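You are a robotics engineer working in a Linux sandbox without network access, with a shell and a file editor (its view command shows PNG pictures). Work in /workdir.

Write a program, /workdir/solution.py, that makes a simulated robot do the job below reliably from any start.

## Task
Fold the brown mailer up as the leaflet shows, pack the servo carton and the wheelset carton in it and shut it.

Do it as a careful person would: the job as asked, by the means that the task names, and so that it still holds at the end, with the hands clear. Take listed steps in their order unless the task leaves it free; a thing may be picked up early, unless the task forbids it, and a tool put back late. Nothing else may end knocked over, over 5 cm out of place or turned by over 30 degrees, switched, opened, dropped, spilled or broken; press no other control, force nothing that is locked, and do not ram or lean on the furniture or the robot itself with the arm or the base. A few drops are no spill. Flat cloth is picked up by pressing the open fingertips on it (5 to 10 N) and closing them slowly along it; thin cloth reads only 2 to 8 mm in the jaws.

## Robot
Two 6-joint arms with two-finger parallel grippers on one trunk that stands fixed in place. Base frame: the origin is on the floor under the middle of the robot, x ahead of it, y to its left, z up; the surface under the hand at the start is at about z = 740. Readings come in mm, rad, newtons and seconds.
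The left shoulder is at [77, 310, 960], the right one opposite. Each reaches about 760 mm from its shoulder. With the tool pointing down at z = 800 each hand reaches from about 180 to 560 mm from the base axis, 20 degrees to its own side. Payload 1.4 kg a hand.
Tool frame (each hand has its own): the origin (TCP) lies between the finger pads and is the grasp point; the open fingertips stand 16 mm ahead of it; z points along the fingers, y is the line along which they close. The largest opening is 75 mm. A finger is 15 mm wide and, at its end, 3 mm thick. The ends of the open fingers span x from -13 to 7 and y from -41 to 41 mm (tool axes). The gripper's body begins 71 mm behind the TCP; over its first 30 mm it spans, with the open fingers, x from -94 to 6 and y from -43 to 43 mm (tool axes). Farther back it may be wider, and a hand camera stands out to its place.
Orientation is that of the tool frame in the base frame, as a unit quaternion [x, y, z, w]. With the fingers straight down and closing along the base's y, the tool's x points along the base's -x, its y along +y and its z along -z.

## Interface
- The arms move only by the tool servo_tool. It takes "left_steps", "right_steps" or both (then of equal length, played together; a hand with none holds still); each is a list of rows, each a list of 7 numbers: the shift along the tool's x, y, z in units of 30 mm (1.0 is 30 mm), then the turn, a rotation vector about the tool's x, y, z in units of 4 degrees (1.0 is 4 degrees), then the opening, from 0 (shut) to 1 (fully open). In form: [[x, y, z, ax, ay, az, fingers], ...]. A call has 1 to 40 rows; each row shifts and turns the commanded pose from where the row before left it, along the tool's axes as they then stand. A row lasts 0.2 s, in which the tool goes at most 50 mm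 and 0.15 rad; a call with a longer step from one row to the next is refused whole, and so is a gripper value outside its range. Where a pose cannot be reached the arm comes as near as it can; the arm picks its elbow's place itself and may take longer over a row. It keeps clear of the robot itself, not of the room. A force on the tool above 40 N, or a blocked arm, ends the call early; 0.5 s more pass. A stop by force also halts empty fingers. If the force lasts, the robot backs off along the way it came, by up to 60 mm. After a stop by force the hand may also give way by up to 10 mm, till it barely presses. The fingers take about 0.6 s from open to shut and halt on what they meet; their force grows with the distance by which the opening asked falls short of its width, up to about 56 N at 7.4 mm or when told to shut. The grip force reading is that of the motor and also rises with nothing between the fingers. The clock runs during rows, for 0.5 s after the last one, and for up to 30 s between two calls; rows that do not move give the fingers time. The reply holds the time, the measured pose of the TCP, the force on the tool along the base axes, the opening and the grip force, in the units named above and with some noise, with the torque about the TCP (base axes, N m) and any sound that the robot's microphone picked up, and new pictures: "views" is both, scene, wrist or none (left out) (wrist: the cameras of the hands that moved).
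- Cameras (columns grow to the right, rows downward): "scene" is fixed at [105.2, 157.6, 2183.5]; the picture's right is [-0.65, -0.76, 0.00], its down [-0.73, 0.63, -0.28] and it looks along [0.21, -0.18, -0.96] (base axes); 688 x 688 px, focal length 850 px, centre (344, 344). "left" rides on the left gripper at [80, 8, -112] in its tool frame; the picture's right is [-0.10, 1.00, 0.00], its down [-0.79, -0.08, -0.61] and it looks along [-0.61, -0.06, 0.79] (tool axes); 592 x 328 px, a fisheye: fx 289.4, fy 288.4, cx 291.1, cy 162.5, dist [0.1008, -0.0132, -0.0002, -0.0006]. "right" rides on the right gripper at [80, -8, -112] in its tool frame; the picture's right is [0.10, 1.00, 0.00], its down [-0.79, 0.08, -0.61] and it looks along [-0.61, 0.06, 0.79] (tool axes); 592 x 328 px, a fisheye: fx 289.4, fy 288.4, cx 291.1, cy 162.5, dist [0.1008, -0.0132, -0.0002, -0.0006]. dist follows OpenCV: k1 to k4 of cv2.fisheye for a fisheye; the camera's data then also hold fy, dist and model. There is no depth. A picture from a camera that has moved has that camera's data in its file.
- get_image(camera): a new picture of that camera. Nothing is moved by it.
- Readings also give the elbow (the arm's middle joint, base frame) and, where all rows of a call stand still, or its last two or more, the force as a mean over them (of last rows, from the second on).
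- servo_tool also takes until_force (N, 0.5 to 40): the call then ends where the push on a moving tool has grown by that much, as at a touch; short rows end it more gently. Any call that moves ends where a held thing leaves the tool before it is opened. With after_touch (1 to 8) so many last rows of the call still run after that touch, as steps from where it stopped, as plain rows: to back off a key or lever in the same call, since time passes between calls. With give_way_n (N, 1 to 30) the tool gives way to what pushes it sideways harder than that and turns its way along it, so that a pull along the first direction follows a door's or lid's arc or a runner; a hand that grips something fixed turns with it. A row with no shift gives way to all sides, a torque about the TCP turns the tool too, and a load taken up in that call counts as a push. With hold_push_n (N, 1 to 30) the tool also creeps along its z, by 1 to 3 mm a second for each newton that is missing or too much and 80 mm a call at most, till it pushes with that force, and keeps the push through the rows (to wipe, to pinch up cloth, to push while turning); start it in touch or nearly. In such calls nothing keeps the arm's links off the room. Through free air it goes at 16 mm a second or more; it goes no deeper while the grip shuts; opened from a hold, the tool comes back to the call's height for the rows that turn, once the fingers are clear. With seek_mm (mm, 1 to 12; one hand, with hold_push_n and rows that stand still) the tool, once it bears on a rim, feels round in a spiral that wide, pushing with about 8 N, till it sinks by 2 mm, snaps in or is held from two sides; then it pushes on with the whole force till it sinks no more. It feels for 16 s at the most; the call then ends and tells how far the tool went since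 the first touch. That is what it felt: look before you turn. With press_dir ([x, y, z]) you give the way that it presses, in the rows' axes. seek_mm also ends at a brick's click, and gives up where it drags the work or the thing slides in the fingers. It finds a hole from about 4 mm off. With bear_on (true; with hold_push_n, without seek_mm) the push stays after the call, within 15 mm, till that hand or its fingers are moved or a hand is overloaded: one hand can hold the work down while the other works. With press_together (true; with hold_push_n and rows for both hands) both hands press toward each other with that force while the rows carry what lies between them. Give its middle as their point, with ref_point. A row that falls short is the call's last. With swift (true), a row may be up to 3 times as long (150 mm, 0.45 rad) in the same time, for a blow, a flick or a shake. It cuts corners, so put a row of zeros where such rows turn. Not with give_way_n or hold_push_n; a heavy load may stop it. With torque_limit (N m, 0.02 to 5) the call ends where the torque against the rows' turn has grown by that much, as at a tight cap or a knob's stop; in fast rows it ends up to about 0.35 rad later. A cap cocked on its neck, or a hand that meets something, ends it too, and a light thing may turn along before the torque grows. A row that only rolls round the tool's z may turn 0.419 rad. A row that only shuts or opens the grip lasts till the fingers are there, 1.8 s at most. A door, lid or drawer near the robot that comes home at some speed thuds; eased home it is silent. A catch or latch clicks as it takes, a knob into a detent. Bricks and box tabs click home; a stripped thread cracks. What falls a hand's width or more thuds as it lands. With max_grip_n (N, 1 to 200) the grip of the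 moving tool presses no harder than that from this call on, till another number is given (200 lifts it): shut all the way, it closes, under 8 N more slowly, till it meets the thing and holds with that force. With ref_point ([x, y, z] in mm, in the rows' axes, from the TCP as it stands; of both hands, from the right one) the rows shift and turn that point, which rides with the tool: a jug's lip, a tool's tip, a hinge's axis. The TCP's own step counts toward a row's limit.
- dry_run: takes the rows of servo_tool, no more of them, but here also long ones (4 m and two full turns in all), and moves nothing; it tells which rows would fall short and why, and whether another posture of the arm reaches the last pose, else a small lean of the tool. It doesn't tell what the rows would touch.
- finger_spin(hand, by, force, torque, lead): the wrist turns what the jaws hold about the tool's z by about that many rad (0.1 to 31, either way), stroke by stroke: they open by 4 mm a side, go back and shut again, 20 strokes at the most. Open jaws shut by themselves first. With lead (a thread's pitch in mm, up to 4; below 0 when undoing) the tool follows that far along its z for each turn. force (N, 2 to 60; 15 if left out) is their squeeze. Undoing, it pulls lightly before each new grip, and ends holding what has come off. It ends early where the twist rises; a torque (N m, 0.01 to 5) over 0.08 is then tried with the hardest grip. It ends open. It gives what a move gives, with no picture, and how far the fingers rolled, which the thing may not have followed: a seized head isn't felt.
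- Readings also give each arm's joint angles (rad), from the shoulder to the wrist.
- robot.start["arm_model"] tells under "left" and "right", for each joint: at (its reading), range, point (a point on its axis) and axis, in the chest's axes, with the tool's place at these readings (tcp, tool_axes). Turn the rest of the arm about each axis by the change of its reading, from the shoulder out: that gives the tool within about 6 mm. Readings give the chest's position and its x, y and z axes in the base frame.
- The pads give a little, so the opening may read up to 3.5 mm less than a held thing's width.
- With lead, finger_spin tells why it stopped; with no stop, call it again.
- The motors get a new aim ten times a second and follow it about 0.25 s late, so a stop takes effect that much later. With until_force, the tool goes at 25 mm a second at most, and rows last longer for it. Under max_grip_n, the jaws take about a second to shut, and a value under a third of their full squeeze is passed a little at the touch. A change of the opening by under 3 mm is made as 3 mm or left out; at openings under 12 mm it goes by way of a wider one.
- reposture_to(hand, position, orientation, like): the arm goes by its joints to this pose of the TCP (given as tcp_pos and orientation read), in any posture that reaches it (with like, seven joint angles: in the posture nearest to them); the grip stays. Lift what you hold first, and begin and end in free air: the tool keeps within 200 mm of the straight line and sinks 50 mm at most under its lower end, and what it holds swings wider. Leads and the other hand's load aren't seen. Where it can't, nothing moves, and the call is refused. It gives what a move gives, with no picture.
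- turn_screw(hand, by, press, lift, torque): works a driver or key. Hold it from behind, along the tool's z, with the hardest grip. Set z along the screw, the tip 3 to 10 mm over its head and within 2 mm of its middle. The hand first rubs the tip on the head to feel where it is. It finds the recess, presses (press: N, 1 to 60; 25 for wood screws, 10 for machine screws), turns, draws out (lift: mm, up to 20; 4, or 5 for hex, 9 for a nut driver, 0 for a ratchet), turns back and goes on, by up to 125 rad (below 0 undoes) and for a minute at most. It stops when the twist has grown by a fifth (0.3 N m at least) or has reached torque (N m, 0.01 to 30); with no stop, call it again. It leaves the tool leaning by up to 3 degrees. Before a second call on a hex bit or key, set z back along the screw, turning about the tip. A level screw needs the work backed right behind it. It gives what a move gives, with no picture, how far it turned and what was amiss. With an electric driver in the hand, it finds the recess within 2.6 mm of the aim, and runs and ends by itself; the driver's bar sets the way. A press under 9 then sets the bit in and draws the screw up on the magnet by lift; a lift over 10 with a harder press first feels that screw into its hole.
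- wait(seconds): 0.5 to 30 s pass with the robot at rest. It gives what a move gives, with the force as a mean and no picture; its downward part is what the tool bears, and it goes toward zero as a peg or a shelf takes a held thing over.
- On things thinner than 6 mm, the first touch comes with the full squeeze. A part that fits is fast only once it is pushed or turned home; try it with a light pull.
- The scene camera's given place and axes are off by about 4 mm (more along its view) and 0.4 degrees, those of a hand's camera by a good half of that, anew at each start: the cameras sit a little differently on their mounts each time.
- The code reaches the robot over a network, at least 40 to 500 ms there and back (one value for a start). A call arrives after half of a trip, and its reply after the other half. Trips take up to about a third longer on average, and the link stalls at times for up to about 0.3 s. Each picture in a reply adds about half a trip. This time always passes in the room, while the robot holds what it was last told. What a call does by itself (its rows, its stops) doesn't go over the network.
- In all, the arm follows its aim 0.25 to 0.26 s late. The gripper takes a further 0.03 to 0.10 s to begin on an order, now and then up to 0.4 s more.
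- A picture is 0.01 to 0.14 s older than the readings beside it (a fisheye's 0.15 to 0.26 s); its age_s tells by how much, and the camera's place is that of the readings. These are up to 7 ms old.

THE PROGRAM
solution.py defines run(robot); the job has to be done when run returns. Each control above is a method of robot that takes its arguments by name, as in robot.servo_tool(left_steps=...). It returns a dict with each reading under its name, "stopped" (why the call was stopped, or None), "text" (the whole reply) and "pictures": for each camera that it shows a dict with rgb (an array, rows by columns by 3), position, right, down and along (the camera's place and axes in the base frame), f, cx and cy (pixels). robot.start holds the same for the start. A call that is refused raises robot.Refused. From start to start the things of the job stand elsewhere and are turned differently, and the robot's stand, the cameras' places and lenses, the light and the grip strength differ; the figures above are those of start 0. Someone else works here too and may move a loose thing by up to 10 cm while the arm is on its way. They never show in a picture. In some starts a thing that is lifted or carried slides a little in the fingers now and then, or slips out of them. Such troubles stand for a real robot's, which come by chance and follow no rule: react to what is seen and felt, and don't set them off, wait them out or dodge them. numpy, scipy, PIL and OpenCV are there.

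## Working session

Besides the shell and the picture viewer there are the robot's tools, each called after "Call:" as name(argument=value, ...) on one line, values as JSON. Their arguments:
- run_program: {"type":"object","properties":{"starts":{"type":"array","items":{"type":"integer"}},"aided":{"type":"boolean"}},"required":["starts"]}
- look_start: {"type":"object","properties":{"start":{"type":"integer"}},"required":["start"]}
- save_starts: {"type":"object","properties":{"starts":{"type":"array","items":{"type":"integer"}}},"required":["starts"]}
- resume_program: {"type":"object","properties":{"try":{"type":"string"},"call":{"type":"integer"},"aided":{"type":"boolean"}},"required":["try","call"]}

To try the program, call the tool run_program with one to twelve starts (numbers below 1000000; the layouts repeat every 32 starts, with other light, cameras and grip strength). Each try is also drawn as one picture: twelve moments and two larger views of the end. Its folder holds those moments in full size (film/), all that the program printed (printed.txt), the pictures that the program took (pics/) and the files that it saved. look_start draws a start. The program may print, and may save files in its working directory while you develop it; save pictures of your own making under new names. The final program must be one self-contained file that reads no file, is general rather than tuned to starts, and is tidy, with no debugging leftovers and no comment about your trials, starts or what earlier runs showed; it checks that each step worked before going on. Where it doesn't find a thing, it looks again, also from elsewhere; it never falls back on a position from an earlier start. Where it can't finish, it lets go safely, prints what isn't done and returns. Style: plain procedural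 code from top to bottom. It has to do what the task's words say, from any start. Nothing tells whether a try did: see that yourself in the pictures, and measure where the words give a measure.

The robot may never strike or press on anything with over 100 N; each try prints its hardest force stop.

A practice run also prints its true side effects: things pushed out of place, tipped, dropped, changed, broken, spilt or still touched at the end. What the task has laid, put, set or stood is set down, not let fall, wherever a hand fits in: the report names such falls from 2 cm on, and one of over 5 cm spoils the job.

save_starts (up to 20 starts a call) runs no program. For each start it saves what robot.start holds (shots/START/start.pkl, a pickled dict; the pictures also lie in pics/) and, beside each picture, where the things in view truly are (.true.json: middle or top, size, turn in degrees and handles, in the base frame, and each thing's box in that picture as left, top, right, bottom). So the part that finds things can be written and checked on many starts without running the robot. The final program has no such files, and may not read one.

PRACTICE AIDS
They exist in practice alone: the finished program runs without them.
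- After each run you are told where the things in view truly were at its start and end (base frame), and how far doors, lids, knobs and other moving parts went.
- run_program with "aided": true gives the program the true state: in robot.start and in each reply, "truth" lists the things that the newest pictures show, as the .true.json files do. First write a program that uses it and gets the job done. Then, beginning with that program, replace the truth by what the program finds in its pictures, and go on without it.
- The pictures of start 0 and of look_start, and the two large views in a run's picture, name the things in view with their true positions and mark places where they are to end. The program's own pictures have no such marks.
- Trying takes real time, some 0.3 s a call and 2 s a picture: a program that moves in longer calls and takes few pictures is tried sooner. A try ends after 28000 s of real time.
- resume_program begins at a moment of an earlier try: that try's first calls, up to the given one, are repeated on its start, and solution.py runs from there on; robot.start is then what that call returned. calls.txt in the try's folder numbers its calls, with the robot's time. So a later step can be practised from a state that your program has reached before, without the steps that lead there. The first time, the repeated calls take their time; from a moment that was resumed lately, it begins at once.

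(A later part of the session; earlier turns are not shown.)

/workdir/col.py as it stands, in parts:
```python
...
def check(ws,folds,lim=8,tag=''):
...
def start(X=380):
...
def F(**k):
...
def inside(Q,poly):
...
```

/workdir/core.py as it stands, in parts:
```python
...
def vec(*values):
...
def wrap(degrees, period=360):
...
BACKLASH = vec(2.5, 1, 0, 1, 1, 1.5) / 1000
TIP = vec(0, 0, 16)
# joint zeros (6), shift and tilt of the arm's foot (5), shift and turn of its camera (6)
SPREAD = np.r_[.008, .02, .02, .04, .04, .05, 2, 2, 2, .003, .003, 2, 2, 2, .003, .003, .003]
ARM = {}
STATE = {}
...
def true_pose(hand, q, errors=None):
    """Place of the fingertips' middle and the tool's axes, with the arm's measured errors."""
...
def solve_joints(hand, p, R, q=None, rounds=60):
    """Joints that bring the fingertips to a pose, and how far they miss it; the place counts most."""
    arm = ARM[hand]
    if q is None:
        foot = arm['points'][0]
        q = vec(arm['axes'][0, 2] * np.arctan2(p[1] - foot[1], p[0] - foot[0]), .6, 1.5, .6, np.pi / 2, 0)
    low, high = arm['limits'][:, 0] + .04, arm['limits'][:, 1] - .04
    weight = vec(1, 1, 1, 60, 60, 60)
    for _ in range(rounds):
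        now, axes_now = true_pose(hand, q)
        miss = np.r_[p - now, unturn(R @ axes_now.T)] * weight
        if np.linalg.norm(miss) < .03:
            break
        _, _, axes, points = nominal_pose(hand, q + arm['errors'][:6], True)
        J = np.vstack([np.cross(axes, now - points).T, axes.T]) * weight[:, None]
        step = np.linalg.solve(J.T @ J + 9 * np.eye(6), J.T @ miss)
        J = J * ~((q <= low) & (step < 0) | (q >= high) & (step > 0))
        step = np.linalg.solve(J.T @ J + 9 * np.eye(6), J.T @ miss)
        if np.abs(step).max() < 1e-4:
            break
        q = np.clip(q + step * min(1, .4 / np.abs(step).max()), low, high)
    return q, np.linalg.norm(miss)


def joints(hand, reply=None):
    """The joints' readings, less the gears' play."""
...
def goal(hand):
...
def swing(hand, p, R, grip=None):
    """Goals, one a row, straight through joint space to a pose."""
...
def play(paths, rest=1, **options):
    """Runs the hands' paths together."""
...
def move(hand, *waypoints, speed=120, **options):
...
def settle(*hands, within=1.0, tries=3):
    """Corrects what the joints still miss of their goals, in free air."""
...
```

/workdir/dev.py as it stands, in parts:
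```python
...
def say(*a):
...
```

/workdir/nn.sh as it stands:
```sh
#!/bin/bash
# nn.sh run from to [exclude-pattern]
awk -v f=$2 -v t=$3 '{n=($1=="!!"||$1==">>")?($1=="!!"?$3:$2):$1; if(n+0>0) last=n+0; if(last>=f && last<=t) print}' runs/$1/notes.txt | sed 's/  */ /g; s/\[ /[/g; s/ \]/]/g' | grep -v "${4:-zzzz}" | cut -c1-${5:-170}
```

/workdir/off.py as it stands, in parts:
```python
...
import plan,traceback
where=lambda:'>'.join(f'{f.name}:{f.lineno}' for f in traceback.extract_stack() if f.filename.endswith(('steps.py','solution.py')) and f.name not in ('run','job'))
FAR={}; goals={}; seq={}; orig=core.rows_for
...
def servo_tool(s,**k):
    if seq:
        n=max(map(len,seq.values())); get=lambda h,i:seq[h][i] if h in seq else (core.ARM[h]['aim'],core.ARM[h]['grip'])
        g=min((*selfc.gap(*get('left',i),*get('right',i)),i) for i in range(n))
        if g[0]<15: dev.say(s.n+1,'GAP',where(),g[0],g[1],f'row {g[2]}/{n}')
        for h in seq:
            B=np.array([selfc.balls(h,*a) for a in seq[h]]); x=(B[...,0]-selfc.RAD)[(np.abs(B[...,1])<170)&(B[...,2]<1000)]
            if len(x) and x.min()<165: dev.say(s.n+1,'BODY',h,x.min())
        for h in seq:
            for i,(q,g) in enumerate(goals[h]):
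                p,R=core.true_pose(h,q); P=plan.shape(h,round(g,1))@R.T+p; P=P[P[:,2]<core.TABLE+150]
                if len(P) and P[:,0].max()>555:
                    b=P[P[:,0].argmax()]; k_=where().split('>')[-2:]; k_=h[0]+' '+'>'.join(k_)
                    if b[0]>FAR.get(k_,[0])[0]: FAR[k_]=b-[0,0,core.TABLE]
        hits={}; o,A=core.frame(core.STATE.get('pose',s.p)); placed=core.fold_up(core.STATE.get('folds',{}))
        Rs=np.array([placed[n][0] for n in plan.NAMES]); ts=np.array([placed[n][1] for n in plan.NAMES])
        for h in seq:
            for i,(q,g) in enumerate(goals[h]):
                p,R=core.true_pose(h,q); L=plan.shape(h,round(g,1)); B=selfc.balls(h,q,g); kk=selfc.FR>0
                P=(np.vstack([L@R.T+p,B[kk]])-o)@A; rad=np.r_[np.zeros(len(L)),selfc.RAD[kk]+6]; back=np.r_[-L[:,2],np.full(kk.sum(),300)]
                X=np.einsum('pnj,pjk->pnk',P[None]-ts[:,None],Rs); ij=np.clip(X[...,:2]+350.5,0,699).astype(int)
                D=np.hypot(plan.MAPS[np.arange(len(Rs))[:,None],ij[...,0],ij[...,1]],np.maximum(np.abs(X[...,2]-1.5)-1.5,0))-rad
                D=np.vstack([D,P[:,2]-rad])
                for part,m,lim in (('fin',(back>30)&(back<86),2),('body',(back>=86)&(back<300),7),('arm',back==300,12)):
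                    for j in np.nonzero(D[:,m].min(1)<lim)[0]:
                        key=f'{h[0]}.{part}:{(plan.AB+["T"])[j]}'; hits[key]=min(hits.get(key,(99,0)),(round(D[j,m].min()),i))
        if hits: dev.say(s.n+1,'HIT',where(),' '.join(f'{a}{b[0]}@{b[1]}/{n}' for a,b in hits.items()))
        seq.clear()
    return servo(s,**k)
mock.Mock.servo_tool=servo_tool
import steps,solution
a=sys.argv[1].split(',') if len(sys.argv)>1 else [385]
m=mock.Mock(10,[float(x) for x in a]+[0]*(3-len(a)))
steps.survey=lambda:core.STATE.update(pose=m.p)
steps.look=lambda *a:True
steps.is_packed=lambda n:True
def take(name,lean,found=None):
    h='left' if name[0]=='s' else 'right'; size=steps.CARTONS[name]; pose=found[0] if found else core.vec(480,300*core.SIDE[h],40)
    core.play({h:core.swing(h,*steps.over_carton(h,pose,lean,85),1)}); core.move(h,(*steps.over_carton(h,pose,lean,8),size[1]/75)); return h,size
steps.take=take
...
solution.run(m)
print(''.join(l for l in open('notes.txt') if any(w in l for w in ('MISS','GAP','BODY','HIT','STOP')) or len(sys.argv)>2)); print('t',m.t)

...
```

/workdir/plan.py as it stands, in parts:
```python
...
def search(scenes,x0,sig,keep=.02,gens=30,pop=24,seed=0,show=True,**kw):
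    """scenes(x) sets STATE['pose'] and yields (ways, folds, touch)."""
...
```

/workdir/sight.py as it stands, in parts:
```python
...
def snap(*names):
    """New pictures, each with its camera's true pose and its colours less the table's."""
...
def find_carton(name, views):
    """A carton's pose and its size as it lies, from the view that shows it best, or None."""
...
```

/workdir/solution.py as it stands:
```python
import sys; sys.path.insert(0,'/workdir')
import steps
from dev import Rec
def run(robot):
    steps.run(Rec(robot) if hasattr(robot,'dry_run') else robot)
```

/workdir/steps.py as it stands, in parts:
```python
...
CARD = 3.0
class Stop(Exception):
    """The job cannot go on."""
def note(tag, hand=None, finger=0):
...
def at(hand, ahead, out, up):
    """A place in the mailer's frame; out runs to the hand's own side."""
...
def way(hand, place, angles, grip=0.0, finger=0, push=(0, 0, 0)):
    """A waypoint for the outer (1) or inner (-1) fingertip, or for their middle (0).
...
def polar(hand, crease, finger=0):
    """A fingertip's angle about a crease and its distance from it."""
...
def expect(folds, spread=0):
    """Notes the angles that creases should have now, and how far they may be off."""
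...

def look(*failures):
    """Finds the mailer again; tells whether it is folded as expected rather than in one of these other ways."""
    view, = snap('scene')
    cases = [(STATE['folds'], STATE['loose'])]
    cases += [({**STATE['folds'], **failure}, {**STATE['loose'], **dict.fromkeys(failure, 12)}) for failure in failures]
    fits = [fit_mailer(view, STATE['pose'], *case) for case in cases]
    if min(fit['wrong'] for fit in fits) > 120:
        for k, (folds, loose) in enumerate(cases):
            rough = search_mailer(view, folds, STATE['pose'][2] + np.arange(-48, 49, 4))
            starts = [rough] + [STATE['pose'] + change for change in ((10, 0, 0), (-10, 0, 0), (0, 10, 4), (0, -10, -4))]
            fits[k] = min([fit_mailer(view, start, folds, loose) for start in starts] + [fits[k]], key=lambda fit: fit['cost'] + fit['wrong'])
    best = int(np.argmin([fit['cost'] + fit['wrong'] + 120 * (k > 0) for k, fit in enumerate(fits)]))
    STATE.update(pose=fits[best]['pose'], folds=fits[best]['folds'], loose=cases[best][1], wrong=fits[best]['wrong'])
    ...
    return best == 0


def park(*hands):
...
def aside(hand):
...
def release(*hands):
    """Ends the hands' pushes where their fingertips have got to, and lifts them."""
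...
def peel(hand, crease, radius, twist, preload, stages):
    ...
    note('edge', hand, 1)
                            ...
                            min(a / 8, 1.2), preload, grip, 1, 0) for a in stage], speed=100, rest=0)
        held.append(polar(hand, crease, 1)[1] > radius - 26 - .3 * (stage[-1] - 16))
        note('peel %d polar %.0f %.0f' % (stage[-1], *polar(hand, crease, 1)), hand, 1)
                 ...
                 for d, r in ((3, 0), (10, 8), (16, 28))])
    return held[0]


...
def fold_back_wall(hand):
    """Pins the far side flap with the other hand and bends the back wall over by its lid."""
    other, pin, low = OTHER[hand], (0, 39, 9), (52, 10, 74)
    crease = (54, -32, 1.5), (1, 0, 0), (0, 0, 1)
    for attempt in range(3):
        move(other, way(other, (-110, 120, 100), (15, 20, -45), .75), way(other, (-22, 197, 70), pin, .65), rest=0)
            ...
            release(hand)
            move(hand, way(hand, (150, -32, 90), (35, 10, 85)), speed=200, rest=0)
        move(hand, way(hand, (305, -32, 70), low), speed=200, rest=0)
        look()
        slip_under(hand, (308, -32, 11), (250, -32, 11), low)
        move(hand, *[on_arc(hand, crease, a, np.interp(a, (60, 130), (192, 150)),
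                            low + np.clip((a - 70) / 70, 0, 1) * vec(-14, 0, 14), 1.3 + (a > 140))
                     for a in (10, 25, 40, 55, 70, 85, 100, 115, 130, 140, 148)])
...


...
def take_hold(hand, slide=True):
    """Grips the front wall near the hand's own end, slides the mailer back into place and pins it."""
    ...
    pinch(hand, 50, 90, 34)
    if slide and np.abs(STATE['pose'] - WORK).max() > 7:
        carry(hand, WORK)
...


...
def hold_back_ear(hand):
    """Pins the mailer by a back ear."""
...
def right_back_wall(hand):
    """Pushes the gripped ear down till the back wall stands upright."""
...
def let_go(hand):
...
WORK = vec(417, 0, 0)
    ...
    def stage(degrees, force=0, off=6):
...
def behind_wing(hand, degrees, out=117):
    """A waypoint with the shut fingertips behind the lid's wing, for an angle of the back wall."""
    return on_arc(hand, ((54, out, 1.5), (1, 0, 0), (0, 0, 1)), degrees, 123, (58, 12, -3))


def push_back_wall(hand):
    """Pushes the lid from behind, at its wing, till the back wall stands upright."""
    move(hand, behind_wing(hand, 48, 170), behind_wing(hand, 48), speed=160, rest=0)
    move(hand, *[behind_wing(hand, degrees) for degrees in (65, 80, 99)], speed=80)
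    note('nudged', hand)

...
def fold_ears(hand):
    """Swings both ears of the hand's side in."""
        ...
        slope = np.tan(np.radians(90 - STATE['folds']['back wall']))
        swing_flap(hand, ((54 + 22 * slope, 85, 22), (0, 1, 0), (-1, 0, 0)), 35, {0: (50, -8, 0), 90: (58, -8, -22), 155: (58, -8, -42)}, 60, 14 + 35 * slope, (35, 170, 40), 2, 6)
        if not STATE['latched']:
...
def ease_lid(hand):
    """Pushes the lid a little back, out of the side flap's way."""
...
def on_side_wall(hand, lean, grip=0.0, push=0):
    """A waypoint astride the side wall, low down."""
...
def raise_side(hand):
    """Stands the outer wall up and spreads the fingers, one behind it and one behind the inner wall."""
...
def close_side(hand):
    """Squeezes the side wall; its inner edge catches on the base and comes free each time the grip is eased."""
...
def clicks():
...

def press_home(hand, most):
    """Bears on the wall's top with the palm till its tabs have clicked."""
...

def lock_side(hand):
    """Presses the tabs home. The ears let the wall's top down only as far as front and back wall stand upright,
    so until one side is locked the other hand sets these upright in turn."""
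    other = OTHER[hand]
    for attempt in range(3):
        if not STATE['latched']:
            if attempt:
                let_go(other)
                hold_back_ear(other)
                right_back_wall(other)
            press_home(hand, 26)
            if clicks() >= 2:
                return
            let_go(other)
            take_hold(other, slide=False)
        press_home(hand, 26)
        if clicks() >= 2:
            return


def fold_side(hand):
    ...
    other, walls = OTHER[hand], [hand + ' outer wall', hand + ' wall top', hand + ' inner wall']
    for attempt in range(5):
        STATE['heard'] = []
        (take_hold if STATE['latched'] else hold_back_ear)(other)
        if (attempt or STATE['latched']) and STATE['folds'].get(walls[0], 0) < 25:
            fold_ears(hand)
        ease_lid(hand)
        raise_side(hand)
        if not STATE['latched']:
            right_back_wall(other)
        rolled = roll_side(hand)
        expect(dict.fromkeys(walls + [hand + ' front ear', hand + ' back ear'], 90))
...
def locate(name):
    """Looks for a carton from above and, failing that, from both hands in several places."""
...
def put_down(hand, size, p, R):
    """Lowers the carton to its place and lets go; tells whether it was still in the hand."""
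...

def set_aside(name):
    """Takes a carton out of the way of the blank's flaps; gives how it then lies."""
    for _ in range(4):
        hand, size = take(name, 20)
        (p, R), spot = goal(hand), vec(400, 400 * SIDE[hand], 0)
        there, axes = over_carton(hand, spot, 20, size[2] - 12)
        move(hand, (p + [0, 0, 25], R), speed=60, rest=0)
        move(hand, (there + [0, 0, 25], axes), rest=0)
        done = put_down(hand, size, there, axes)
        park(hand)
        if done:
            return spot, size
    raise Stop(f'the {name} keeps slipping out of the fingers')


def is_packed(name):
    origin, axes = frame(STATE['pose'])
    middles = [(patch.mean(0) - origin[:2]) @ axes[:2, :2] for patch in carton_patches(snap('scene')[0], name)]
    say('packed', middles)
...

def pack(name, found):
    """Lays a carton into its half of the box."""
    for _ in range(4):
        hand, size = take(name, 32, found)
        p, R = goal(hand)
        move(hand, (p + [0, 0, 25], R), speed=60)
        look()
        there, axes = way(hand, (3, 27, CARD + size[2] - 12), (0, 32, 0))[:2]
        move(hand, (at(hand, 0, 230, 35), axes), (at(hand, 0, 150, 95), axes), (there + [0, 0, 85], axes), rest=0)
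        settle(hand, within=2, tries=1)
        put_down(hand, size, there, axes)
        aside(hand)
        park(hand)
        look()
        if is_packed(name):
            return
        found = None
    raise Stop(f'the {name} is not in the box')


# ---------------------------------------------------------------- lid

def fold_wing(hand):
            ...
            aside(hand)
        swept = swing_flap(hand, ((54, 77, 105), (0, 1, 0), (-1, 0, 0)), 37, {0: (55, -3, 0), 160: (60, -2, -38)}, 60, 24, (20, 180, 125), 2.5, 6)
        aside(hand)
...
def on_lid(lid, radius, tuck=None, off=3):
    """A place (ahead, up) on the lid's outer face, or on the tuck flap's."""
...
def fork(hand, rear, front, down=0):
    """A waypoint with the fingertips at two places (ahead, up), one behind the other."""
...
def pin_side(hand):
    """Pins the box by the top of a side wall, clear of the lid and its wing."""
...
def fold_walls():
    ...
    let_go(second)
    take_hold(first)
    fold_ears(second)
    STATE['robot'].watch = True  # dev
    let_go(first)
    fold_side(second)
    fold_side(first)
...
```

```bash
cd /workdir && ./nn.sh 051_start2 684 700 "zzz" 150 | grep -v "~"| head -12;  ./nn.sh 051_start2 740 770 "zzz" 170; echo; grep -A32 "pinned" runs/049_start15/notes.txt | sed 's/  */ /g' | cut -c1-130 | grep -v look
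```

```text
689 1270 18 polar 1 30 short [14.3 6.3 2.6] lead [6. 4.4 1.8] give [1.1 3.3 0.3]
690 1272 36 polar 33 38 short [7.6 0.2 1.7] lead [6. 4.5 3.] give [3.4 4.4 -0.1]
691 1273 54 polar 67 51 short [-3.8 -13.9 -0.7] lead [3.4 -5.2 2.5] give [4.4 2.9 0.]
692 1275 72 polar 73 53 short [-6.9 -5.3 -0.8] lead [-1.5 -8.9 1.9] give [4.4 1.5 0.]
693 1277 90 polar 89 54 short [-8.4 -5.3 -0.8] lead [-6. -12.6 1.4] give [3.7 -0.4 -0.2]
694 1278 108 polar 96 53 short [-7.8 4.4 0.9] lead [-6. -9.5 2.] give [2.3 -1.1 -0.5]
695 1280 126 polar 114 53 short [-9.2 5.5 3.3] lead [-6. -5.6 4.3] give [0.7 -0.3 -0.1]
696 1282 145 polar 125 51 short [-7.3 14.2 2.8] lead [-6. 4.3 6.2] give [-1.4 2.8 -0.7]
697 1289 flap polar 135 46 l [25.7 -7.6 138.6] f [5.2 -0.7 -2.9]
744 1369 pinned l [-2.9 86.2 63.2] f [-0.2 -0.5 -13.4] MISS 8.2
745 look [422.2 0.4 0.9] err [4.2 2.4 -0.1] wrong 0 [] l=-1 | BW=89.3 FW=89.4 LBE=89.5 LIW=90.1 LLW=91.2 LOW=89.7 LWT=89.2 RIW=100.3 RLW=92.5 RWT=78.9 TF=71.9
 >> 746 ['right hand out of reach, approached as far as the arm can: row 9 (row 9: joint 4 at its end (1 is at the shoulder); short by 10.0 mm and 0.017 rad)']
747 ~ BW=91 L=10
747 1374 lid 15 [410. -4. -4.] pin [-3.9 84. 63.2] r [30.2 58.8 152.2] f [0.3 -13.8 -6.3] MISS 4.4
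748 ~ L=12
748 1376 lid 35 [392. -3. -15.] pin [-4.1 83.1 63.4] r [2.7 44.3 145.3] f [-2.9 -11.9 -9.6]
749 ~ L=10
749 1378 lid 55 [365. 4. -30.] pin [-6. 83.8 61.5] r [-20.8 26.1 127.2] f [-3.8 -9.6 -15.2]
751 ~ L=2 TF=112
751 1382 astride r [15.4 23.2 145.2] f [-1.4 -3.7 -12.5]
752 ~ BW=90 TF=124
752 1384 fork 38 90 w 42 [365. 4. -30.] r [-1.6 20.3 141.4] f [-1.3 -3.9 -15.3]
753 ~ L=8 TF=159
753 1386 fork 48 116 w 34 [365. 4. -30.] r [-9.7 23.7 120.3] f [1.3 -2.9 -9.1]
754 ~ BW=91 L=12 TF=161
754 1388 fork 58 116 w 37 [365. 4. -30.] r [-13. 23. 110.2] f [1.4 -2.2 -5.3]
755 ~ L=17 TF=160
755 1389 fork 67 113 w 40 [365. 4. -30.] r [-14.1 20.3 107.3] f [0.8 -1.5 -1.9]
756 ~ L=9 TF=146
756 1392 down 72 r [-12.1 24.8 98.3] f [0.2 -3.6 -11.]
757 ~ L=5
757 1394 down 82 r [-11.7 27.1 95.] f [-0.7 -5.2 -14.5]
758 ~ TF=153
758 1395 down 90 r [-11.7 28.3 78.8] f [-3.3 -4.8 -13.5]
759 ~ L=19 TF=170
759 1401 pressed r [-40.7 28.7 79.3] f [-0.2 -4.3 -17.6]
760 ~ L=4 TF=172
760 1405 shut r [-39.3 27.6 128.1] f [-0.6 -3.1 -5.7]
761 ~ BW=90
regain right True [-6.9 -30.3 4.7]
regained [-8.1 -1.3 2.9]
765 ~ TF=104
765 look [376.7 -17.2 -1.4] err [6.7 2.8 -0.4] wrong 0 [-156, -207, -202] l=43 | LBE=89.5 LIW=90.0 LLW=90.7 LOW=89.6 LWT=89.4 RBE=89.5 RIW=100.7 RLW=91.9 ROW=89.7 RWT=78.

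529 936 pinned l [-4.8 83.3 63.4] f [ -0.7 0.4 -13. ] MISS 6.1
532 ~ BW=91 L=14
532 941 lid 15 [422. -2. 0.] pin [-4.8 82. 63.3] r [ 38.8 26. 149.9] f [-1.2 -1. -0.7] MISS 2.4
533 ~ LWT=89 LIW=91 L=25
533 942 lid 35 [413. -4. -5.] pin [-4.7 80.1 63.5] r [ 11.6 13.8 143.9] f [-1.6 -0.8 -2. ]
534 ~ L=49 LLW=89 RLW=88
534 944 lid 55 [412. -4. -5.] pin [-5. 80.2 62.8] r [-17.7 -7.7 125.3] f [-0.8 -0.7 -3.3]
536 ~ L=24 LLW=86 RLW=86 TF=88
536 949 astride r [ 25.4 -3.5 136.7] f [ 0.5 -0.7 -1.1]
537 ~ L=34 LLW=88 TF=102
537 950 fork 38 90 w 43 [412. -4. -5.] r [ 6.4 -4.2 126.4] f [ 0.4 -0.3 -3.2]
538 ~ L=50 RLW=88 TF=112
538 952 fork 48 116 w 35 [412. -4. -5.] r [ -9.7 -4.1 113.3] f [ 2.5 -0.9 -4.5]
539 ~ L=60 TF=118
539 954 fork 58 116 w 36 [412. -4. -5.] r [-12.5 -3.6 101.2] f [ 1.6 -0.5 -3.1]
540 ~ L=67 TF=114
540 956 fork 67 113 w 40 [412. -4. -5.] r [-15.1 -4.1 92.4] f [ 3.2 -1.4 -5.2]
541 ~ L=66 TF=106
541 957 down 72 r [-5.4 -6.7 90.9] f [-1.1 0.8 -1.5]
542 ~ L=79 TF=99
542 959 down 82 r [-8.4 -7.1 79.2] f [-0.7 0.4 -1.8]
543 ~ L=87 TF=93
543 960 down 90 r [-9.3 -6.9 71.6] f [-0.6 0.2 -2. ]
544 ~ L=91 TF=88
544 966 pressed r [-32.4 -5.1 66.2] f [-0.1 0.5 -6.4]
545 970 shut r [-31.9 -3.6 124. ] f [-0. 0.2 1.2]
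```

```bash
cd /workdir && cat > sub.py <<'F'
def sub(fn,a,b,n=1):
    s=open(fn).read(); assert s.count(a)>=1,(fn,a); assert n==0 or s.count(a)==n,(fn,a,s.count(a)); open(fn,'w').write(s.replace(a,b))
def fn(file,name,new):
    """replace a top-level function"""
    import re
    s=open(file).read(); m=re.search(r'^def %s\(.*?(?=^\S)'%name,s+'\nX',re.S|re.M); assert m,name
    open(file,'w').write(s[:m.start()]+(new.strip('\n')+'\n\n\n' if new.strip() else '')+s[m.end():])
F
python3 - <<'F'
from sub import *
sub('core.py','''    low, high = arm['limits'][:, 0] + .04, arm['limits'][:, 1] - .04
''','''    low, high = arm['limits'][:, 0] + .04, arm['limits'][:, 1] - .04
    low[2] = LEAST_BEND
''')
sub('core.py','''TIP = vec(0, 0, 16)
''','''LEAST_BEND = .56                                    # rad; a straighter elbow could snap through
TIP = vec(0, 0, 16)
''')
s=open('off.py').read()
s=s.replace("        hits={}; o,A","""        m_=core.STATE.pop('miss',0)
        if m_>2.5 and len(sys.argv)>3: dev.say(s.n+1,'REACH',where().split('>',1)[-1],'+'.join(h[0] for h in seq),round(m_),*[np.degrees(max((g[0] for g in goals[h]),key=lambda q:(np.maximum(core.ARM[h]['limits'][:,0]+[0,0,.52,0,0,0]-q,q-core.ARM[h]['limits'][:,1])).max())).round().astype(int) for h in seq])
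        hits={}; o,A""")
s=s.replace("import steps,solution\n","import steps,solution\nif len(sys.argv)>3: steps.WORK=core.vec(*map(float,sys.argv[3].split(',')))\n")
s=s.replace("('MISS','GAP','BODY','HIT','STOP')) or len(sys.argv)>2","('MISS','GAP','BODY','HIT','STOP','REACH')) or sys.argv[2:3]==['all']")
open('off.py','w').write(s)
F
for w in 417,0,0 427,0,4; do echo W $w; python3 off.py 395,34,-73 - $w | grep "REACH\|BODY\|GAP\|STOP" | sed 's/  */ /g' | cut -c1-130; done
```

```text
W 417,0,0
358 REACH shut_lid:782 l+r 5 [-23 8 107 64 84 -22] [ -8 56 53 86 37 -19]
W 427,0,4
131 REACH fold_ears:467>swing_flap:420 r 6 [ -1 82 32 76 42 -10]
132 REACH fold_ears:467>swing_flap:421 r 3 [ 2 82 32 74 41 -8]
340 REACH fold_wing:719>swing_flap:420 r 8 [ -2 75 32 86 33 -14]
358 REACH shut_lid:782 l+r 29 [-23 7 108 63 84 -21] [-4 64 32 86 45 -9]
365 REACH shut_lid:785 r 35 [ -3 65 32 86 41 -10]
```

```bash
cd /workdir && python3 - <<'F'
from col import *
from steps import way,on_lid
start(417)
for pose in ((417,0,0),(430,0,5)):
  STATE['pose']=vec(*pose); print(pose)
  pin=way('left',(0,82.5,69),(42,8,0))
  for ang in ((0,20,0),(15,20,20),(-10,25,90),(-15,25,70),(10,25,45)):
    for lid,pt in ((0,(80,200)),(0,(75,150)),(30,on_lid(30,87,off=6)),(55,on_lid(55,87,off=6))):
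        if pose[2] and lid: continue
        check({'left':pin,'right':way('right',(pt[0],-5,pt[1]),ang)},F(FW=90,BW=90,FE=90,BE=90,OW=90,WT=90,IW=90,LW=90,TF=80,lid=lid),lim=3,tag=f'{ang} {lid}')
F
```

```text
(417, 0, 0)
(0, 20, 0) 0 l[14, 34, 110, 14, 52, 24] outer-tip:LOW2,LWT0,LIW0 inner-tip:LWT0,LIW1 | r[36, 54, 32, 73, 102, 34] MISS5 | gap90 tool/tip
(0, 20, 0) 0 l[14, 34, 110, 14, 52, 24] outer-tip:LOW2,LWT0,LIW0 inner-tip:LWT0,LIW1 | r[37, 58, 36, 70, 102, 35]  | gap57 tool/tool
(0, 20, 0) 30 l[14, 34, 110, 14, 52, 24] outer-tip:LOW2,LWT0,LIW0 inner-tip:LWT0,LIW1,LLW3 | r[41, 41, 66, 57, 103, 39] outer-tip:lid0,TF1 outer:lid2,TF1 inner-tip:lid0,TF1 inner:lid2,TF1 | gap51 tool/tool
(0, 20, 0) 55 l[14, 34, 110, 14, 52, 24] outer-tip:LOW2,LWT0,LIW0 inner-tip:LWT0,LIW1,LLW2 | r[43, 37, 79, 49, 104, 42] outer-tip:lid0 inner-tip:lid0 | gap42 tool/tool
(15, 20, 20) 0 l[14, 34, 110, 14, 52, 24] outer-tip:LOW2,LWT0,LIW0 inner-tip:LWT0,LIW1 | r[30, 53, 35, 69, 80, 15]  | gap90 tool/tip
(15, 20, 20) 0 l[14, 34, 110, 14, 52, 24] outer-tip:LOW2,LWT0,LIW0 inner-tip:LWT0,LIW1 | r[30, 48, 55, 54, 80, 15]  | gap85 tool/tip
(15, 20, 20) 30 l[14, 34, 110, 14, 52, 24] outer-tip:LOW2,LWT0,LIW0 inner-tip:LWT0,LIW1,LLW3 | r[34, 35, 79, 43, 81, 19] outer-tip:lid0,TF3 outer:lid1,TF3 inner-tip:lid0,TF1 inner:lid1,TF2 | gap79 tool/tip
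(15, 20, 20) 55 l[14, 34, 110, 14, 52, 24] outer-tip:LOW2,LWT0,LIW0 inner-tip:LWT0,LIW1,LLW2 | r[37, 30, 91, 34, 82, 21] outer-tip:lid0 inner-tip:lid0 | gap67 tool/tool
(-10, 25, 90) 0 l[14, 34, 110, 14, 52, 24] outer-tip:LOW2,LWT0,LIW0 inner-tip:LWT0,LIW1 | r[33, 46, 47, 64, 75, -56]  | gap91 tool/tip
(-10, 25, 90) 0 l[14, 34, 110, 14, 52, 24] outer-tip:LOW2,LWT0,LIW0 inner-tip:LWT0,LIW1 | r[34, 43, 63, 51, 75, -55]  | gap72 tool/tool
(-10, 25, 90) 30 l[14, 34, 110, 14, 52, 24] outer-tip:LOW2,LWT0,LIW0 inner-tip:LWT0,LIW1,LLW3 | r[38, 31, 84, 41, 76, -51] inner-tip:lid1 | gap68 tool/tip
(-10, 25, 90) 55 l[14, 34, 110, 14, 52, 24] outer-tip:LOW2,LWT0,LIW0 inner-tip:LWT0,LIW1,LLW2 | r[41, 28, 95, 33, 77, -49] outer-tip:lid2 inner-tip:lid1 | gap51 tool/tip
(-15, 25, 70) 0 l[14, 34, 110, 14, 52, 24] outer-tip:LOW2,LWT0,LIW0 inner-tip:LWT0,LIW1 | r[37, 40, 60, 52, 88, -36]  | gap76 l4/tool
(-15, 25, 70) 0 l[14, 34, 110, 14, 52, 24] outer-tip:LOW2,LWT0,LIW0 inner-tip:LWT0,LIW1 | r[37, 39, 72, 40, 88, -36] inner:lid0,TF0 | gap60 tool/tool
(-15, 25, 70) 30 l[14, 34, 110, 14, 52, 24] outer-tip:LOW2,LWT0,LIW0 inner-tip:LWT0,LIW1,LLW3 | r[42, 29, 90, 32, 91, -31] outer-tip:lid1 inner-tip:lid0,TF3 inner:lid0,TF0 | gap63 tool/tool
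(-15, 25, 70) 55 l[14, 34, 110, 14, 52, 24] outer-tip:LOW2,LWT0,LIW0 inner-tip:LWT0,LIW1,LLW2 | r[45, 26, 100, 25, 92, -29] outer-tip:lid1 inner-tip:lid0 | gap47 tool/tip
(10, 25, 45) 0 l[14, 34, 110, 14, 52, 24] outer-tip:LOW2,LWT0,LIW0 inner-tip:LWT0,LIW1 | r[31, 54, 32, 71, 75, -9]  | gap89 tool/tip
(10, 25, 45) 0 l[14, 34, 110, 14, 52, 24] outer-tip:LOW2,LWT0,LIW0 inner-tip:LWT0,LIW1 | r[31, 49, 54, 55, 75, -9]  | gap85 l4/tool
(10, 25, 45) 30 l[14, 34, 110, 14, 52, 24] outer-tip:LOW2,LWT0,LIW0 inner-tip:LWT0,LIW1,LLW3 | r[35, 35, 79, 43, 77, -5] outer-tip:lid0 inner-tip:lid0,TF2 inner:lid1,TF2 | gap79 tool/tip
(10, 25, 45) 55 l[14, 34, 110, 14, 52, 24] outer-tip:LOW2,LWT0,LIW0 inner-tip:LWT0,LIW1,LLW2 | r[37, 31, 91, 34, 78, -3] outer-tip:lid0 inner-tip:lid0 | gap60 tool/tool
(430, 0, 5)
(0, 20, 0) 0 l[14, 32, 113, 9, 54, 30] outer-tip:LOW2,LWT0,LIW0 inner-tip:LWT0,LIW1 | r[36, 54, 32, 69, 100, 29] MISS7 | gap90 tool/tip
(0, 20, 0) 0 l[14, 32, 113, 9, 54, 30] outer-tip:LOW2,LWT0,LIW0 inner-tip:LWT0,LIW1 | r[36, 60, 32, 69, 100, 29] MISS2 | gap57 tool/tool
(15, 20, 20) 0 l[14, 32, 113, 9, 54, 30] outer-tip:LOW2,LWT0,LIW0 inner-tip:LWT0,LIW1 | r[30, 55, 32, 68, 78, 11] MISS3 | gap90 tool/tip
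(15, 20, 20) 0 l[14, 32, 113, 9, 54, 30] outer-tip:LOW2,LWT0,LIW0 inner-tip:LWT0,LIW1 | r[30, 55, 42, 61, 78, 10]  | gap85 tool/tip
(-10, 25, 90) 0 l[14, 32, 113, 9, 54, 30] outer-tip:LOW2,LWT0,LIW0 inner-tip:LWT0,LIW1 | r[33, 54, 32, 73, 73, -61]  | gap91 tool/tip
(-10, 25, 90) 0 l[14, 32, 113, 9, 54, 30] outer-tip:LOW2,LWT0,LIW0 inner-tip:LWT0,LIW1 | r[33, 49, 54, 57, 73, -61]  | gap72 tool/tool
(-15, 25, 70) 0 l[14, 32, 113, 9, 54, 30] outer-tip:LOW2,LWT0,LIW0 inner-tip:LWT0,LIW1 | r[36, 44, 53, 55, 85, -41]  | gap78 l4/tool
(-15, 25, 70) 0 l[14, 32, 113, 9, 54, 30] outer-tip:LOW2,LWT0,LIW0 inner-tip:LWT0,LIW1 | r[37, 42, 67, 42, 85, -41] inner:lid0,TF0 | gap60 tool/tool
(10, 25, 45) 0 l[14, 32, 113, 9, 54, 30] outer-tip:LOW2,LWT0,LIW0 inner-tip:LWT0,LIW1 | r[30, 55, 32, 68, 73, -13] MISS4 | gap89 tool/tip
(10, 25, 45) 0 l[14, 32, 113, 9, 54, 30] outer-tip:LOW2,LWT0,LIW0 inner-tip:LWT0,LIW1 | r[31, 56, 40, 63, 73, -14]  | gap81 l4/tool
```

```bash
cd /workdir && python3 - <<'F'
from sub import *
S='steps.py'
sub(S,'''    crease = (54, -32, 1.5), (1, 0, 0), (0, 0, 1)
''','''    crease = (54, 0, 1.5), (1, 0, 0), (0, 0, 1)
''')
sub(S,'(0, 39, 9), (52, 10, 74)','(0, 39, 9), (52, 15, 74)')
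sub(S,'(150, -32, 90)','(150, 0, 90)'); sub(S,'(305, -32, 70)','(305, 0, 70)'); sub(S,'(308, -32, 11), (250, -32, 11)','(308, 0, 11), (250, 0, 11)')
sub(S,'vec(-14, 0, 14), 1.3','vec(-14, -5, 14), 1.3')
sub(S,'{0: (50, -8, 0), 90: (58, -8, -22), 155: (58, -8, -42)}, 60,','{0: (50, 8, 0), 40: (54, -3, -10), 90: (58, -8, -22), 155: (58, -8, -42)}, 45,')
sub(S,'{0: (55, -3, 0), 160: (60, -2, -38)}, 60, 24,','{0: (55, 8, 0), 60: (57, -2, -14), 160: (60, -2, -38)}, 45, 22,')
sub(S,'''    move(hand, behind_wing(hand, 48, 170), behind_wing(hand, 48), speed=160, rest=0)
    move(hand, *[behind_wing(hand, degrees) for degrees in (65, 80, 99)], speed=80)''','''    start = min(STATE['folds']['back wall'] - 14, 55)
    move(hand, behind_wing(hand, start, 165), behind_wing(hand, start), speed=160, rest=0)
    move(hand, *[behind_wing(hand, degrees) for degrees in (65, 80, 99)], speed=80)''')
sub(S,'degrees, 123, (58, 12, -3))','degrees, 123, (58, 12 + max(80 - degrees, 0) / 4, -3))')
sub(S,"np.abs(STATE['pose'] - WORK).max() > 7","np.abs((STATE['pose'] - WORK) / [6, 8, 3]).max() > 1")
sub(S,"polar(hand, crease, 1)[1] > radius - 26 - .3 * (stage[-1] - 16))","polar(hand, crease, 1)[1] > radius - 25 - .7 * (stage[-1] - 16))")
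sub(S,"    return held[0]\n","    return all(held)\n")
fn(S,'press_home','''
def palm_on_side(hand):
    """Slides the fingers down the side wall till the palm lies on its top, and grips it lightly."""
    move(hand, on_side_wall(hand, 41, .2), on_side_wall(hand, 45, .2), speed=40, rest=2)
    note('slid', hand)
    move(hand, on_side_wall(hand, 45), rest=6, max_grip_n=8)


def press_home(hand):
    """Bears on the wall's top with the palm; tells whether its tabs have clicked."""
    ARM[hand]['bearing'] = vec(3, 0, -75)
    for newtons in (8, 14, 20, 26):
        move(hand, on_side_wall(hand, 49, 0, newtons), speed=40, rest=3, max_grip_n=8)
        note('palm %d w %.1f gf %.1f lean %.1f F %.0f' % (newtons, STATE['reply'][hand + '_width'], STATE['reply'][hand + '_grip_force'], np.degrees(np.arccos(-true_pose(hand, joints(hand))[1][2, 2])), STATE['reply'][hand + '_contact_force'][2]), hand)
        if clicks() >= 2 and newtons >= 20:
            break
    move(hand, on_side_wall(hand, 46, 0, 4), rest=0)
    ARM[hand]['bearing'] = TIP
    close_side(hand)
    return clicks() >= 2
''')
fn(S,'lock_side','''
def lock_side(hand):
    """Presses the tabs home. The ears let the wall's top down only if front and back wall both stand upright,
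    so for the first side the other hand rights the back wall, which the grip on its ear then keeps so."""
    other = OTHER[hand]
    for _ in range(3):
        if STATE['latched']:
            palm_on_side(hand)
        else:
            let_go(other)
            hold_back_ear(other)
            move(hand, on_side_wall(hand, 40, .19), speed=40, rest=2)
            right_back_wall(other)
            palm_on_side(hand)
            move(hand, on_side_wall(hand, 45), rest=6, max_grip_n=25)
            let_go(other)
            take_hold(other, slide=False)
        if press_home(hand):
            return
''')
sub(S,'''        (take_hold if STATE['latched'] else hold_back_ear)(other)
        if (attempt or STATE['latched']) and STATE['folds'].get(walls[0], 0) < 25:
            fold_ears(hand)
        ease_lid(hand)
        raise_side(hand)
        if not STATE['latched']:
            right_back_wall(other)
''','''        take_hold(other)
        if STATE['folds'].get(walls[0], 0) < 25:
            fold_ears(hand)
        if STATE['latched']:
            ease_lid(hand)
        raise_side(hand)
''')
sub(S,"    for attempt in range(5):\n        STATE['heard']","    for _ in range(5):\n        STATE['heard']")
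sub(S,'''    take_hold(first)
    fold_ears(second)
    STATE['robot'].watch = True  # dev
    let_go(first)
''','''    STATE['robot'].watch = True  # dev
''')
fn(S,'over_carton','''
def over_carton(hand, pose, leans, height):
    """A waypoint across a carton's width: the one that suits the arm best and keeps its camera off the robot."""
    def strain(R):
        q, miss = solve_joints(hand, p, R)
        nearest = p[0] + min(R[0] @ corner for corner in ((106, 0, -130), (-96, 0, -110)))
        return miss + abs(q[5]) + abs(q[3]) + max(195 - nearest, 0) / 5

    p = vec(pose[0], pose[1], TABLE + height)
    return p, min((rz(pose[2] + half) @ ry(-lean) @ DOWN for half in (0, 180) for lean in leans), key=strain)
''')
fn(S,'take','''
def take(name, leans, found=None):
    """Grips a carton where a close look shows it; gives the hand and the carton's size as it lies, or None."""
    for attempt in range(5):
        pose, size = found or locate(name)
        hand = 'left' if pose[1] > 0 else 'right'
        p, R = over_carton(hand, pose, leans, size[2] - 12)
        play({hand: swing(hand, p + [0, 0, 50] - 25 * R[:, 2] + 25 * R[:, 0] * [1, 1, 0], R, 1)}, rest=2)
        found = find_carton(name, snap(hand)) or attempt % 2 and (pose, size)
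        note('hover %s %s' % (pose, found and found[0]))
        if found and np.linalg.norm((found[0] - pose)[:2]) < 25 and abs(wrap(found[0][2] - pose[2], 180)) < 20:
            p, R = vec(*found[0][:2], p[2]), rz(wrap(found[0][2] - pose[2], 180)) @ R
            move(hand, (p + [0, 0, 30], R), (p, R), speed=100, rest=0)
            settle(hand, within=2, tries=1)
            width = move(hand, (p, R, 0), rest=6, max_grip_n=10)[hand + '_width']
            note('took %.1f %.1f' % (width, STATE['reply'][hand + '_grip_force']))
            if abs(width - size[1] + 1) < 5:
                return hand, size
            move(hand, (p, R, 1), (p + [0, 0, 90], R), rest=0)
            break
        if not found or found[0][1] * SIDE[hand] <= 0:
            park(hand)
    park(hand)
    return None
''')
fn(S,'set_aside','''
def set_aside(name):
    """Takes a carton out of the way of the blank's flaps; gives how it then lies."""
    for _ in range(6):
        taken = take(name, (20, 0))
        if taken:
            hand, size = taken
            (p, R), spot = goal(hand), vec(400, 400 * SIDE[hand], 0)
            there = vec(*spot[:2], p[2])
            axes = rz(-np.degrees(np.arctan2(-R[0, 1], R[1, 1]))) @ R
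            move(hand, (p + [0, 0, 25], R), speed=60, rest=0)
            move(hand, (there + [0, 0, 25], axes), rest=0)
            done = put_down(hand, size, there, axes)
            park(hand)
            if done:
                return spot, size
    raise Stop(f'the {name} does not stay in the fingers')
''')
fn(S,'pack','''
def pack(name, found):
    """Lays a carton into its half of the box."""
    for _ in range(4):
        taken = take(name, (32,), found)
        if taken:
            hand, size = taken
            p, R = goal(hand)
            move(hand, (p + [0, 0, 25], R), speed=60)
            look()
            there, axes = way(hand, (3, 27, CARD + size[2] - 12), (0, 32, 0))[:2]
            move(hand, (at(hand, 0, 230, 35), axes), (at(hand, 0, 150, 95), axes), (there + [0, 0, 85], axes), rest=0)
            settle(hand, within=2, tries=1)
            put_down(hand, size, there, axes)
            aside(hand)
            park(hand)
            look()
            if is_packed(name):
                return
        found = set_aside(name)
    raise Stop(f'the {name} is not in the box')
''')
sub(S,'''def look(*failures):
    """Finds the mailer again; tells whether it is folded as expected rather than in one of these other ways."""
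    view, = snap('scene')''','''def look(*failures, camera='scene'):
    """Finds the mailer again; tells whether it is folded as expected rather than in one of these other ways."""
    view, = snap(camera)''')
fn(S,'shut_lid','''
def tip_lid(hand):
    """Bends the lid forward from behind, so that it stays leaning over the box."""
    angles = (-5, 25, 90)
    move(hand, way(hand, (70, 110, 205), angles), way(hand, (84, -20, 200), angles), way(hand, (80, -20, 155), angles), speed=160, rest=0)
    for lid in (15, 35, 55):
        ahead, up = on_lid(lid, 90, off=5)
        move(hand, way(hand, (ahead, -20, up), angles, push=(-1.5, 0, 0)), speed=70)
        note('lid %d %s pin %s' % (lid, STATE['robot'].pose(), where(OTHER[hand])), hand)
    move(hand, way(hand, (45, -20, 160), angles), way(hand, (40, -10, 195), angles), speed=70, rest=0)
    move(hand, way(hand, (20, 170, 195), angles), speed=200)
    expect({'lid': 25}, 8)
    look()


def tuck_in(hand):
    """With one fingertip on the lid and one on the tuck flap, steers the flap in behind the front wall and presses the lid home."""
    move(hand, fork(hand, vec(30, 190), vec(-38, 195)), speed=160, rest=0, max_grip_n=200)
    move(hand, fork(hand, vec(27, 135), vec(-41, 143)), speed=70)
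    note('astride', hand, 1)
    for lid, radius, tuck in ((38, 76, 90), (48, 72, 116), (58, 69, 116), (67, 66, 113)):
        move(hand, fork(hand, on_lid(lid, radius, off=2), on_lid(lid, 28, tuck, 2), 2), speed=40)
        note('fork %d %d w %.0f %s' % (lid, tuck, STATE['reply'][hand + '_width'], STATE['robot'].pose()), hand, 1)
    for lid, front in ((72, (-62, 85)), (82, (-66, 80)), (90, (-66, 80))):
        move(hand, fork(hand, on_lid(lid, 68), vec(*front), 3), speed=40)
        note('down %d' % lid, hand, 1)
    move(hand, fork(hand, on_lid(90, 68), vec(-46, 69.5), 8), speed=40, rest=20)
    note('pressed', hand)
    move(hand, fork(hand, on_lid(90, 68), vec(-46, 69.5)), fork(hand, vec(-14, 130), vec(-46, 130)), speed=30)
    note('shut', hand)


def is_shut(hand):
    """Checks from above and from the side that the lid is down with its flaps inside."""
    STATE['loose'] = {}
    expect({'lid': 90, 'tuck flap': 90, 'left lid wing': 90, 'right lid wing': 90})
    from_above = look({'lid': 60}, {'lid': 20}, {'tuck flap': 70})
    play({hand: swing(hand, *way(hand, (0, 160, 170), (0, 8, 90), 1)[:3])}, rest=3)
    from_side = look({'lid': 75}, {'lid': 50}, {'lid': 20}, camera=hand)
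    park(hand)
    return from_above and from_side


def shut_lid(hand):
    other = OTHER[hand]
    look()
    play({other: swing(other, *way(other, (-20, 200, 130), (42, 8, 0))[:3]),
          hand: swing(hand, *way(hand, (20, 200, 195), (-5, 25, 90))[:3])}, rest=0)
    pin_side(other)
    look()
    tip_lid(hand)
    tuck_in(hand)
    release(other)
    aside(other)
    park(*SIDE)
    if not is_shut(hand):
        raise Stop('the lid does not stay shut')
''')
s=open('off.py').read()
s=s.replace("steps.look=lambda *a:True","steps.look=lambda *a,**k:True")
open('off.py','w').write(s)
F
for a in "395,34,-73 - 417,0,0" "392,-32,73 - 425,0,3"; do echo $a; python3 off.py $a > /tmp/o.txt; grep "REACH\|BODY\|GAP\|STOP\|Done\|FAR.* \[ *\(5[89]\|6\)" /tmp/o.txt| sed 's/  */ /g' | cut -c1-130; done; grep "HIT.*\(back_wall\|tip_lid\|is_shut\|swing_flap:42[01]\|pin_side\)" /tmp/o.txt | cut -c1-150
```

```text
395,34,-73 - 417,0,0
Done: the mailer is folded, packed and shut.
373 REACH tip_lid:793 r 3 [ 34 54 32 73 72 -54]
FAR l fold_walls:857>fold_back_wall:258 [620. 149. 146.]
FAR l fold_back_wall:259>hold:173 [627. 99. 139.]
FAR l fold_back_wall:259>hold:174 [627. 99. 121.]
FAR l fold_back_wall:259>hold:175 [627. 99. 121.]
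FAR l fold_back_wall:272>release:95 [627. 100. 122.]
FAR l fold_walls:857>fold_back_wall:273 [620. 109. 144.]
FAR l fold_ears:468>swing_flap:420 [580. 212. 121.]
FAR l fold_ears:468>swing_flap:421 [580. 248. 51.]
FAR l fold_ears:470>push_back_wall:447 [603. 276. 140.]
FAR l fold_ears:470>push_back_wall:448 [596. 227. 145.]
FAR r fold_ears:470>push_back_wall:447 [ 603. -272. 147.]
FAR r fold_ears:470>push_back_wall:448 [ 596. -227. 145.]
392,-32,73 - 425,0,3
Done: the mailer is folded, packed and shut.
373 REACH tip_lid:793 r 5 [ 31 54 32 75 70 -60]
FAR r fold_walls:857>fold_back_wall:258 [ 617. -147. 146.]
FAR r fold_back_wall:259>hold:173 [624. -97. 139.]
FAR r fold_back_wall:259>hold:174 [624. -97. 121.]
FAR r fold_back_wall:259>hold:175 [624. -97. 121.]
FAR r fold_back_wall:272>release:95 [624. -98. 122.]
FAR r fold_walls:857>fold_back_wall:273 [ 617. -107. 144.]
FAR r fold_ears:468>swing_flap:420 [ 602. -262. 51.]
FAR r fold_ears:468>swing_flap:421 [ 601. -239. 51.]
FAR r fold_ears:468>swing_flap:429 [ 586. -219. 46.]
FAR r fold_ears:470>push_back_wall:447 [ 625. -278. 121.]
FAR r fold_ears:470>push_back_wall:448 [ 616. -229. 126.]
FAR r fold_ears:471>leave_back_wall:453 [ 589. -222. 144.]
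FAR r fold_ears:471>leave_back_wall:454 [ 599. -276. 143.]
FAR l fold_ears:470>push_back_wall:447 [599. 237. 140.]
FAR l fold_ears:470>push_back_wall:448 [592. 236. 145.]
FAR r fold_wing:730>swing_flap:420 [ 598. -258. 124.]
FAR r fold_wing:730>swing_flap:421 [ 597. -236. 124.]
FAR r fold_wing:730>swing_flap:429 [ 585. -215. 123.]
57 HIT fold_walls:857>fold_back_wall:265>slip_under:185 l.fin:TF0@4/5
375 HIT shut_lid:839>tip_lid:796 r.fin:TF0@0/3
376 HIT shut_lid:839>tip_lid:796 r.fin:TF0@0/3
377 HIT shut_lid:839>tip_lid:798 r.fin:TF0@0/9
```

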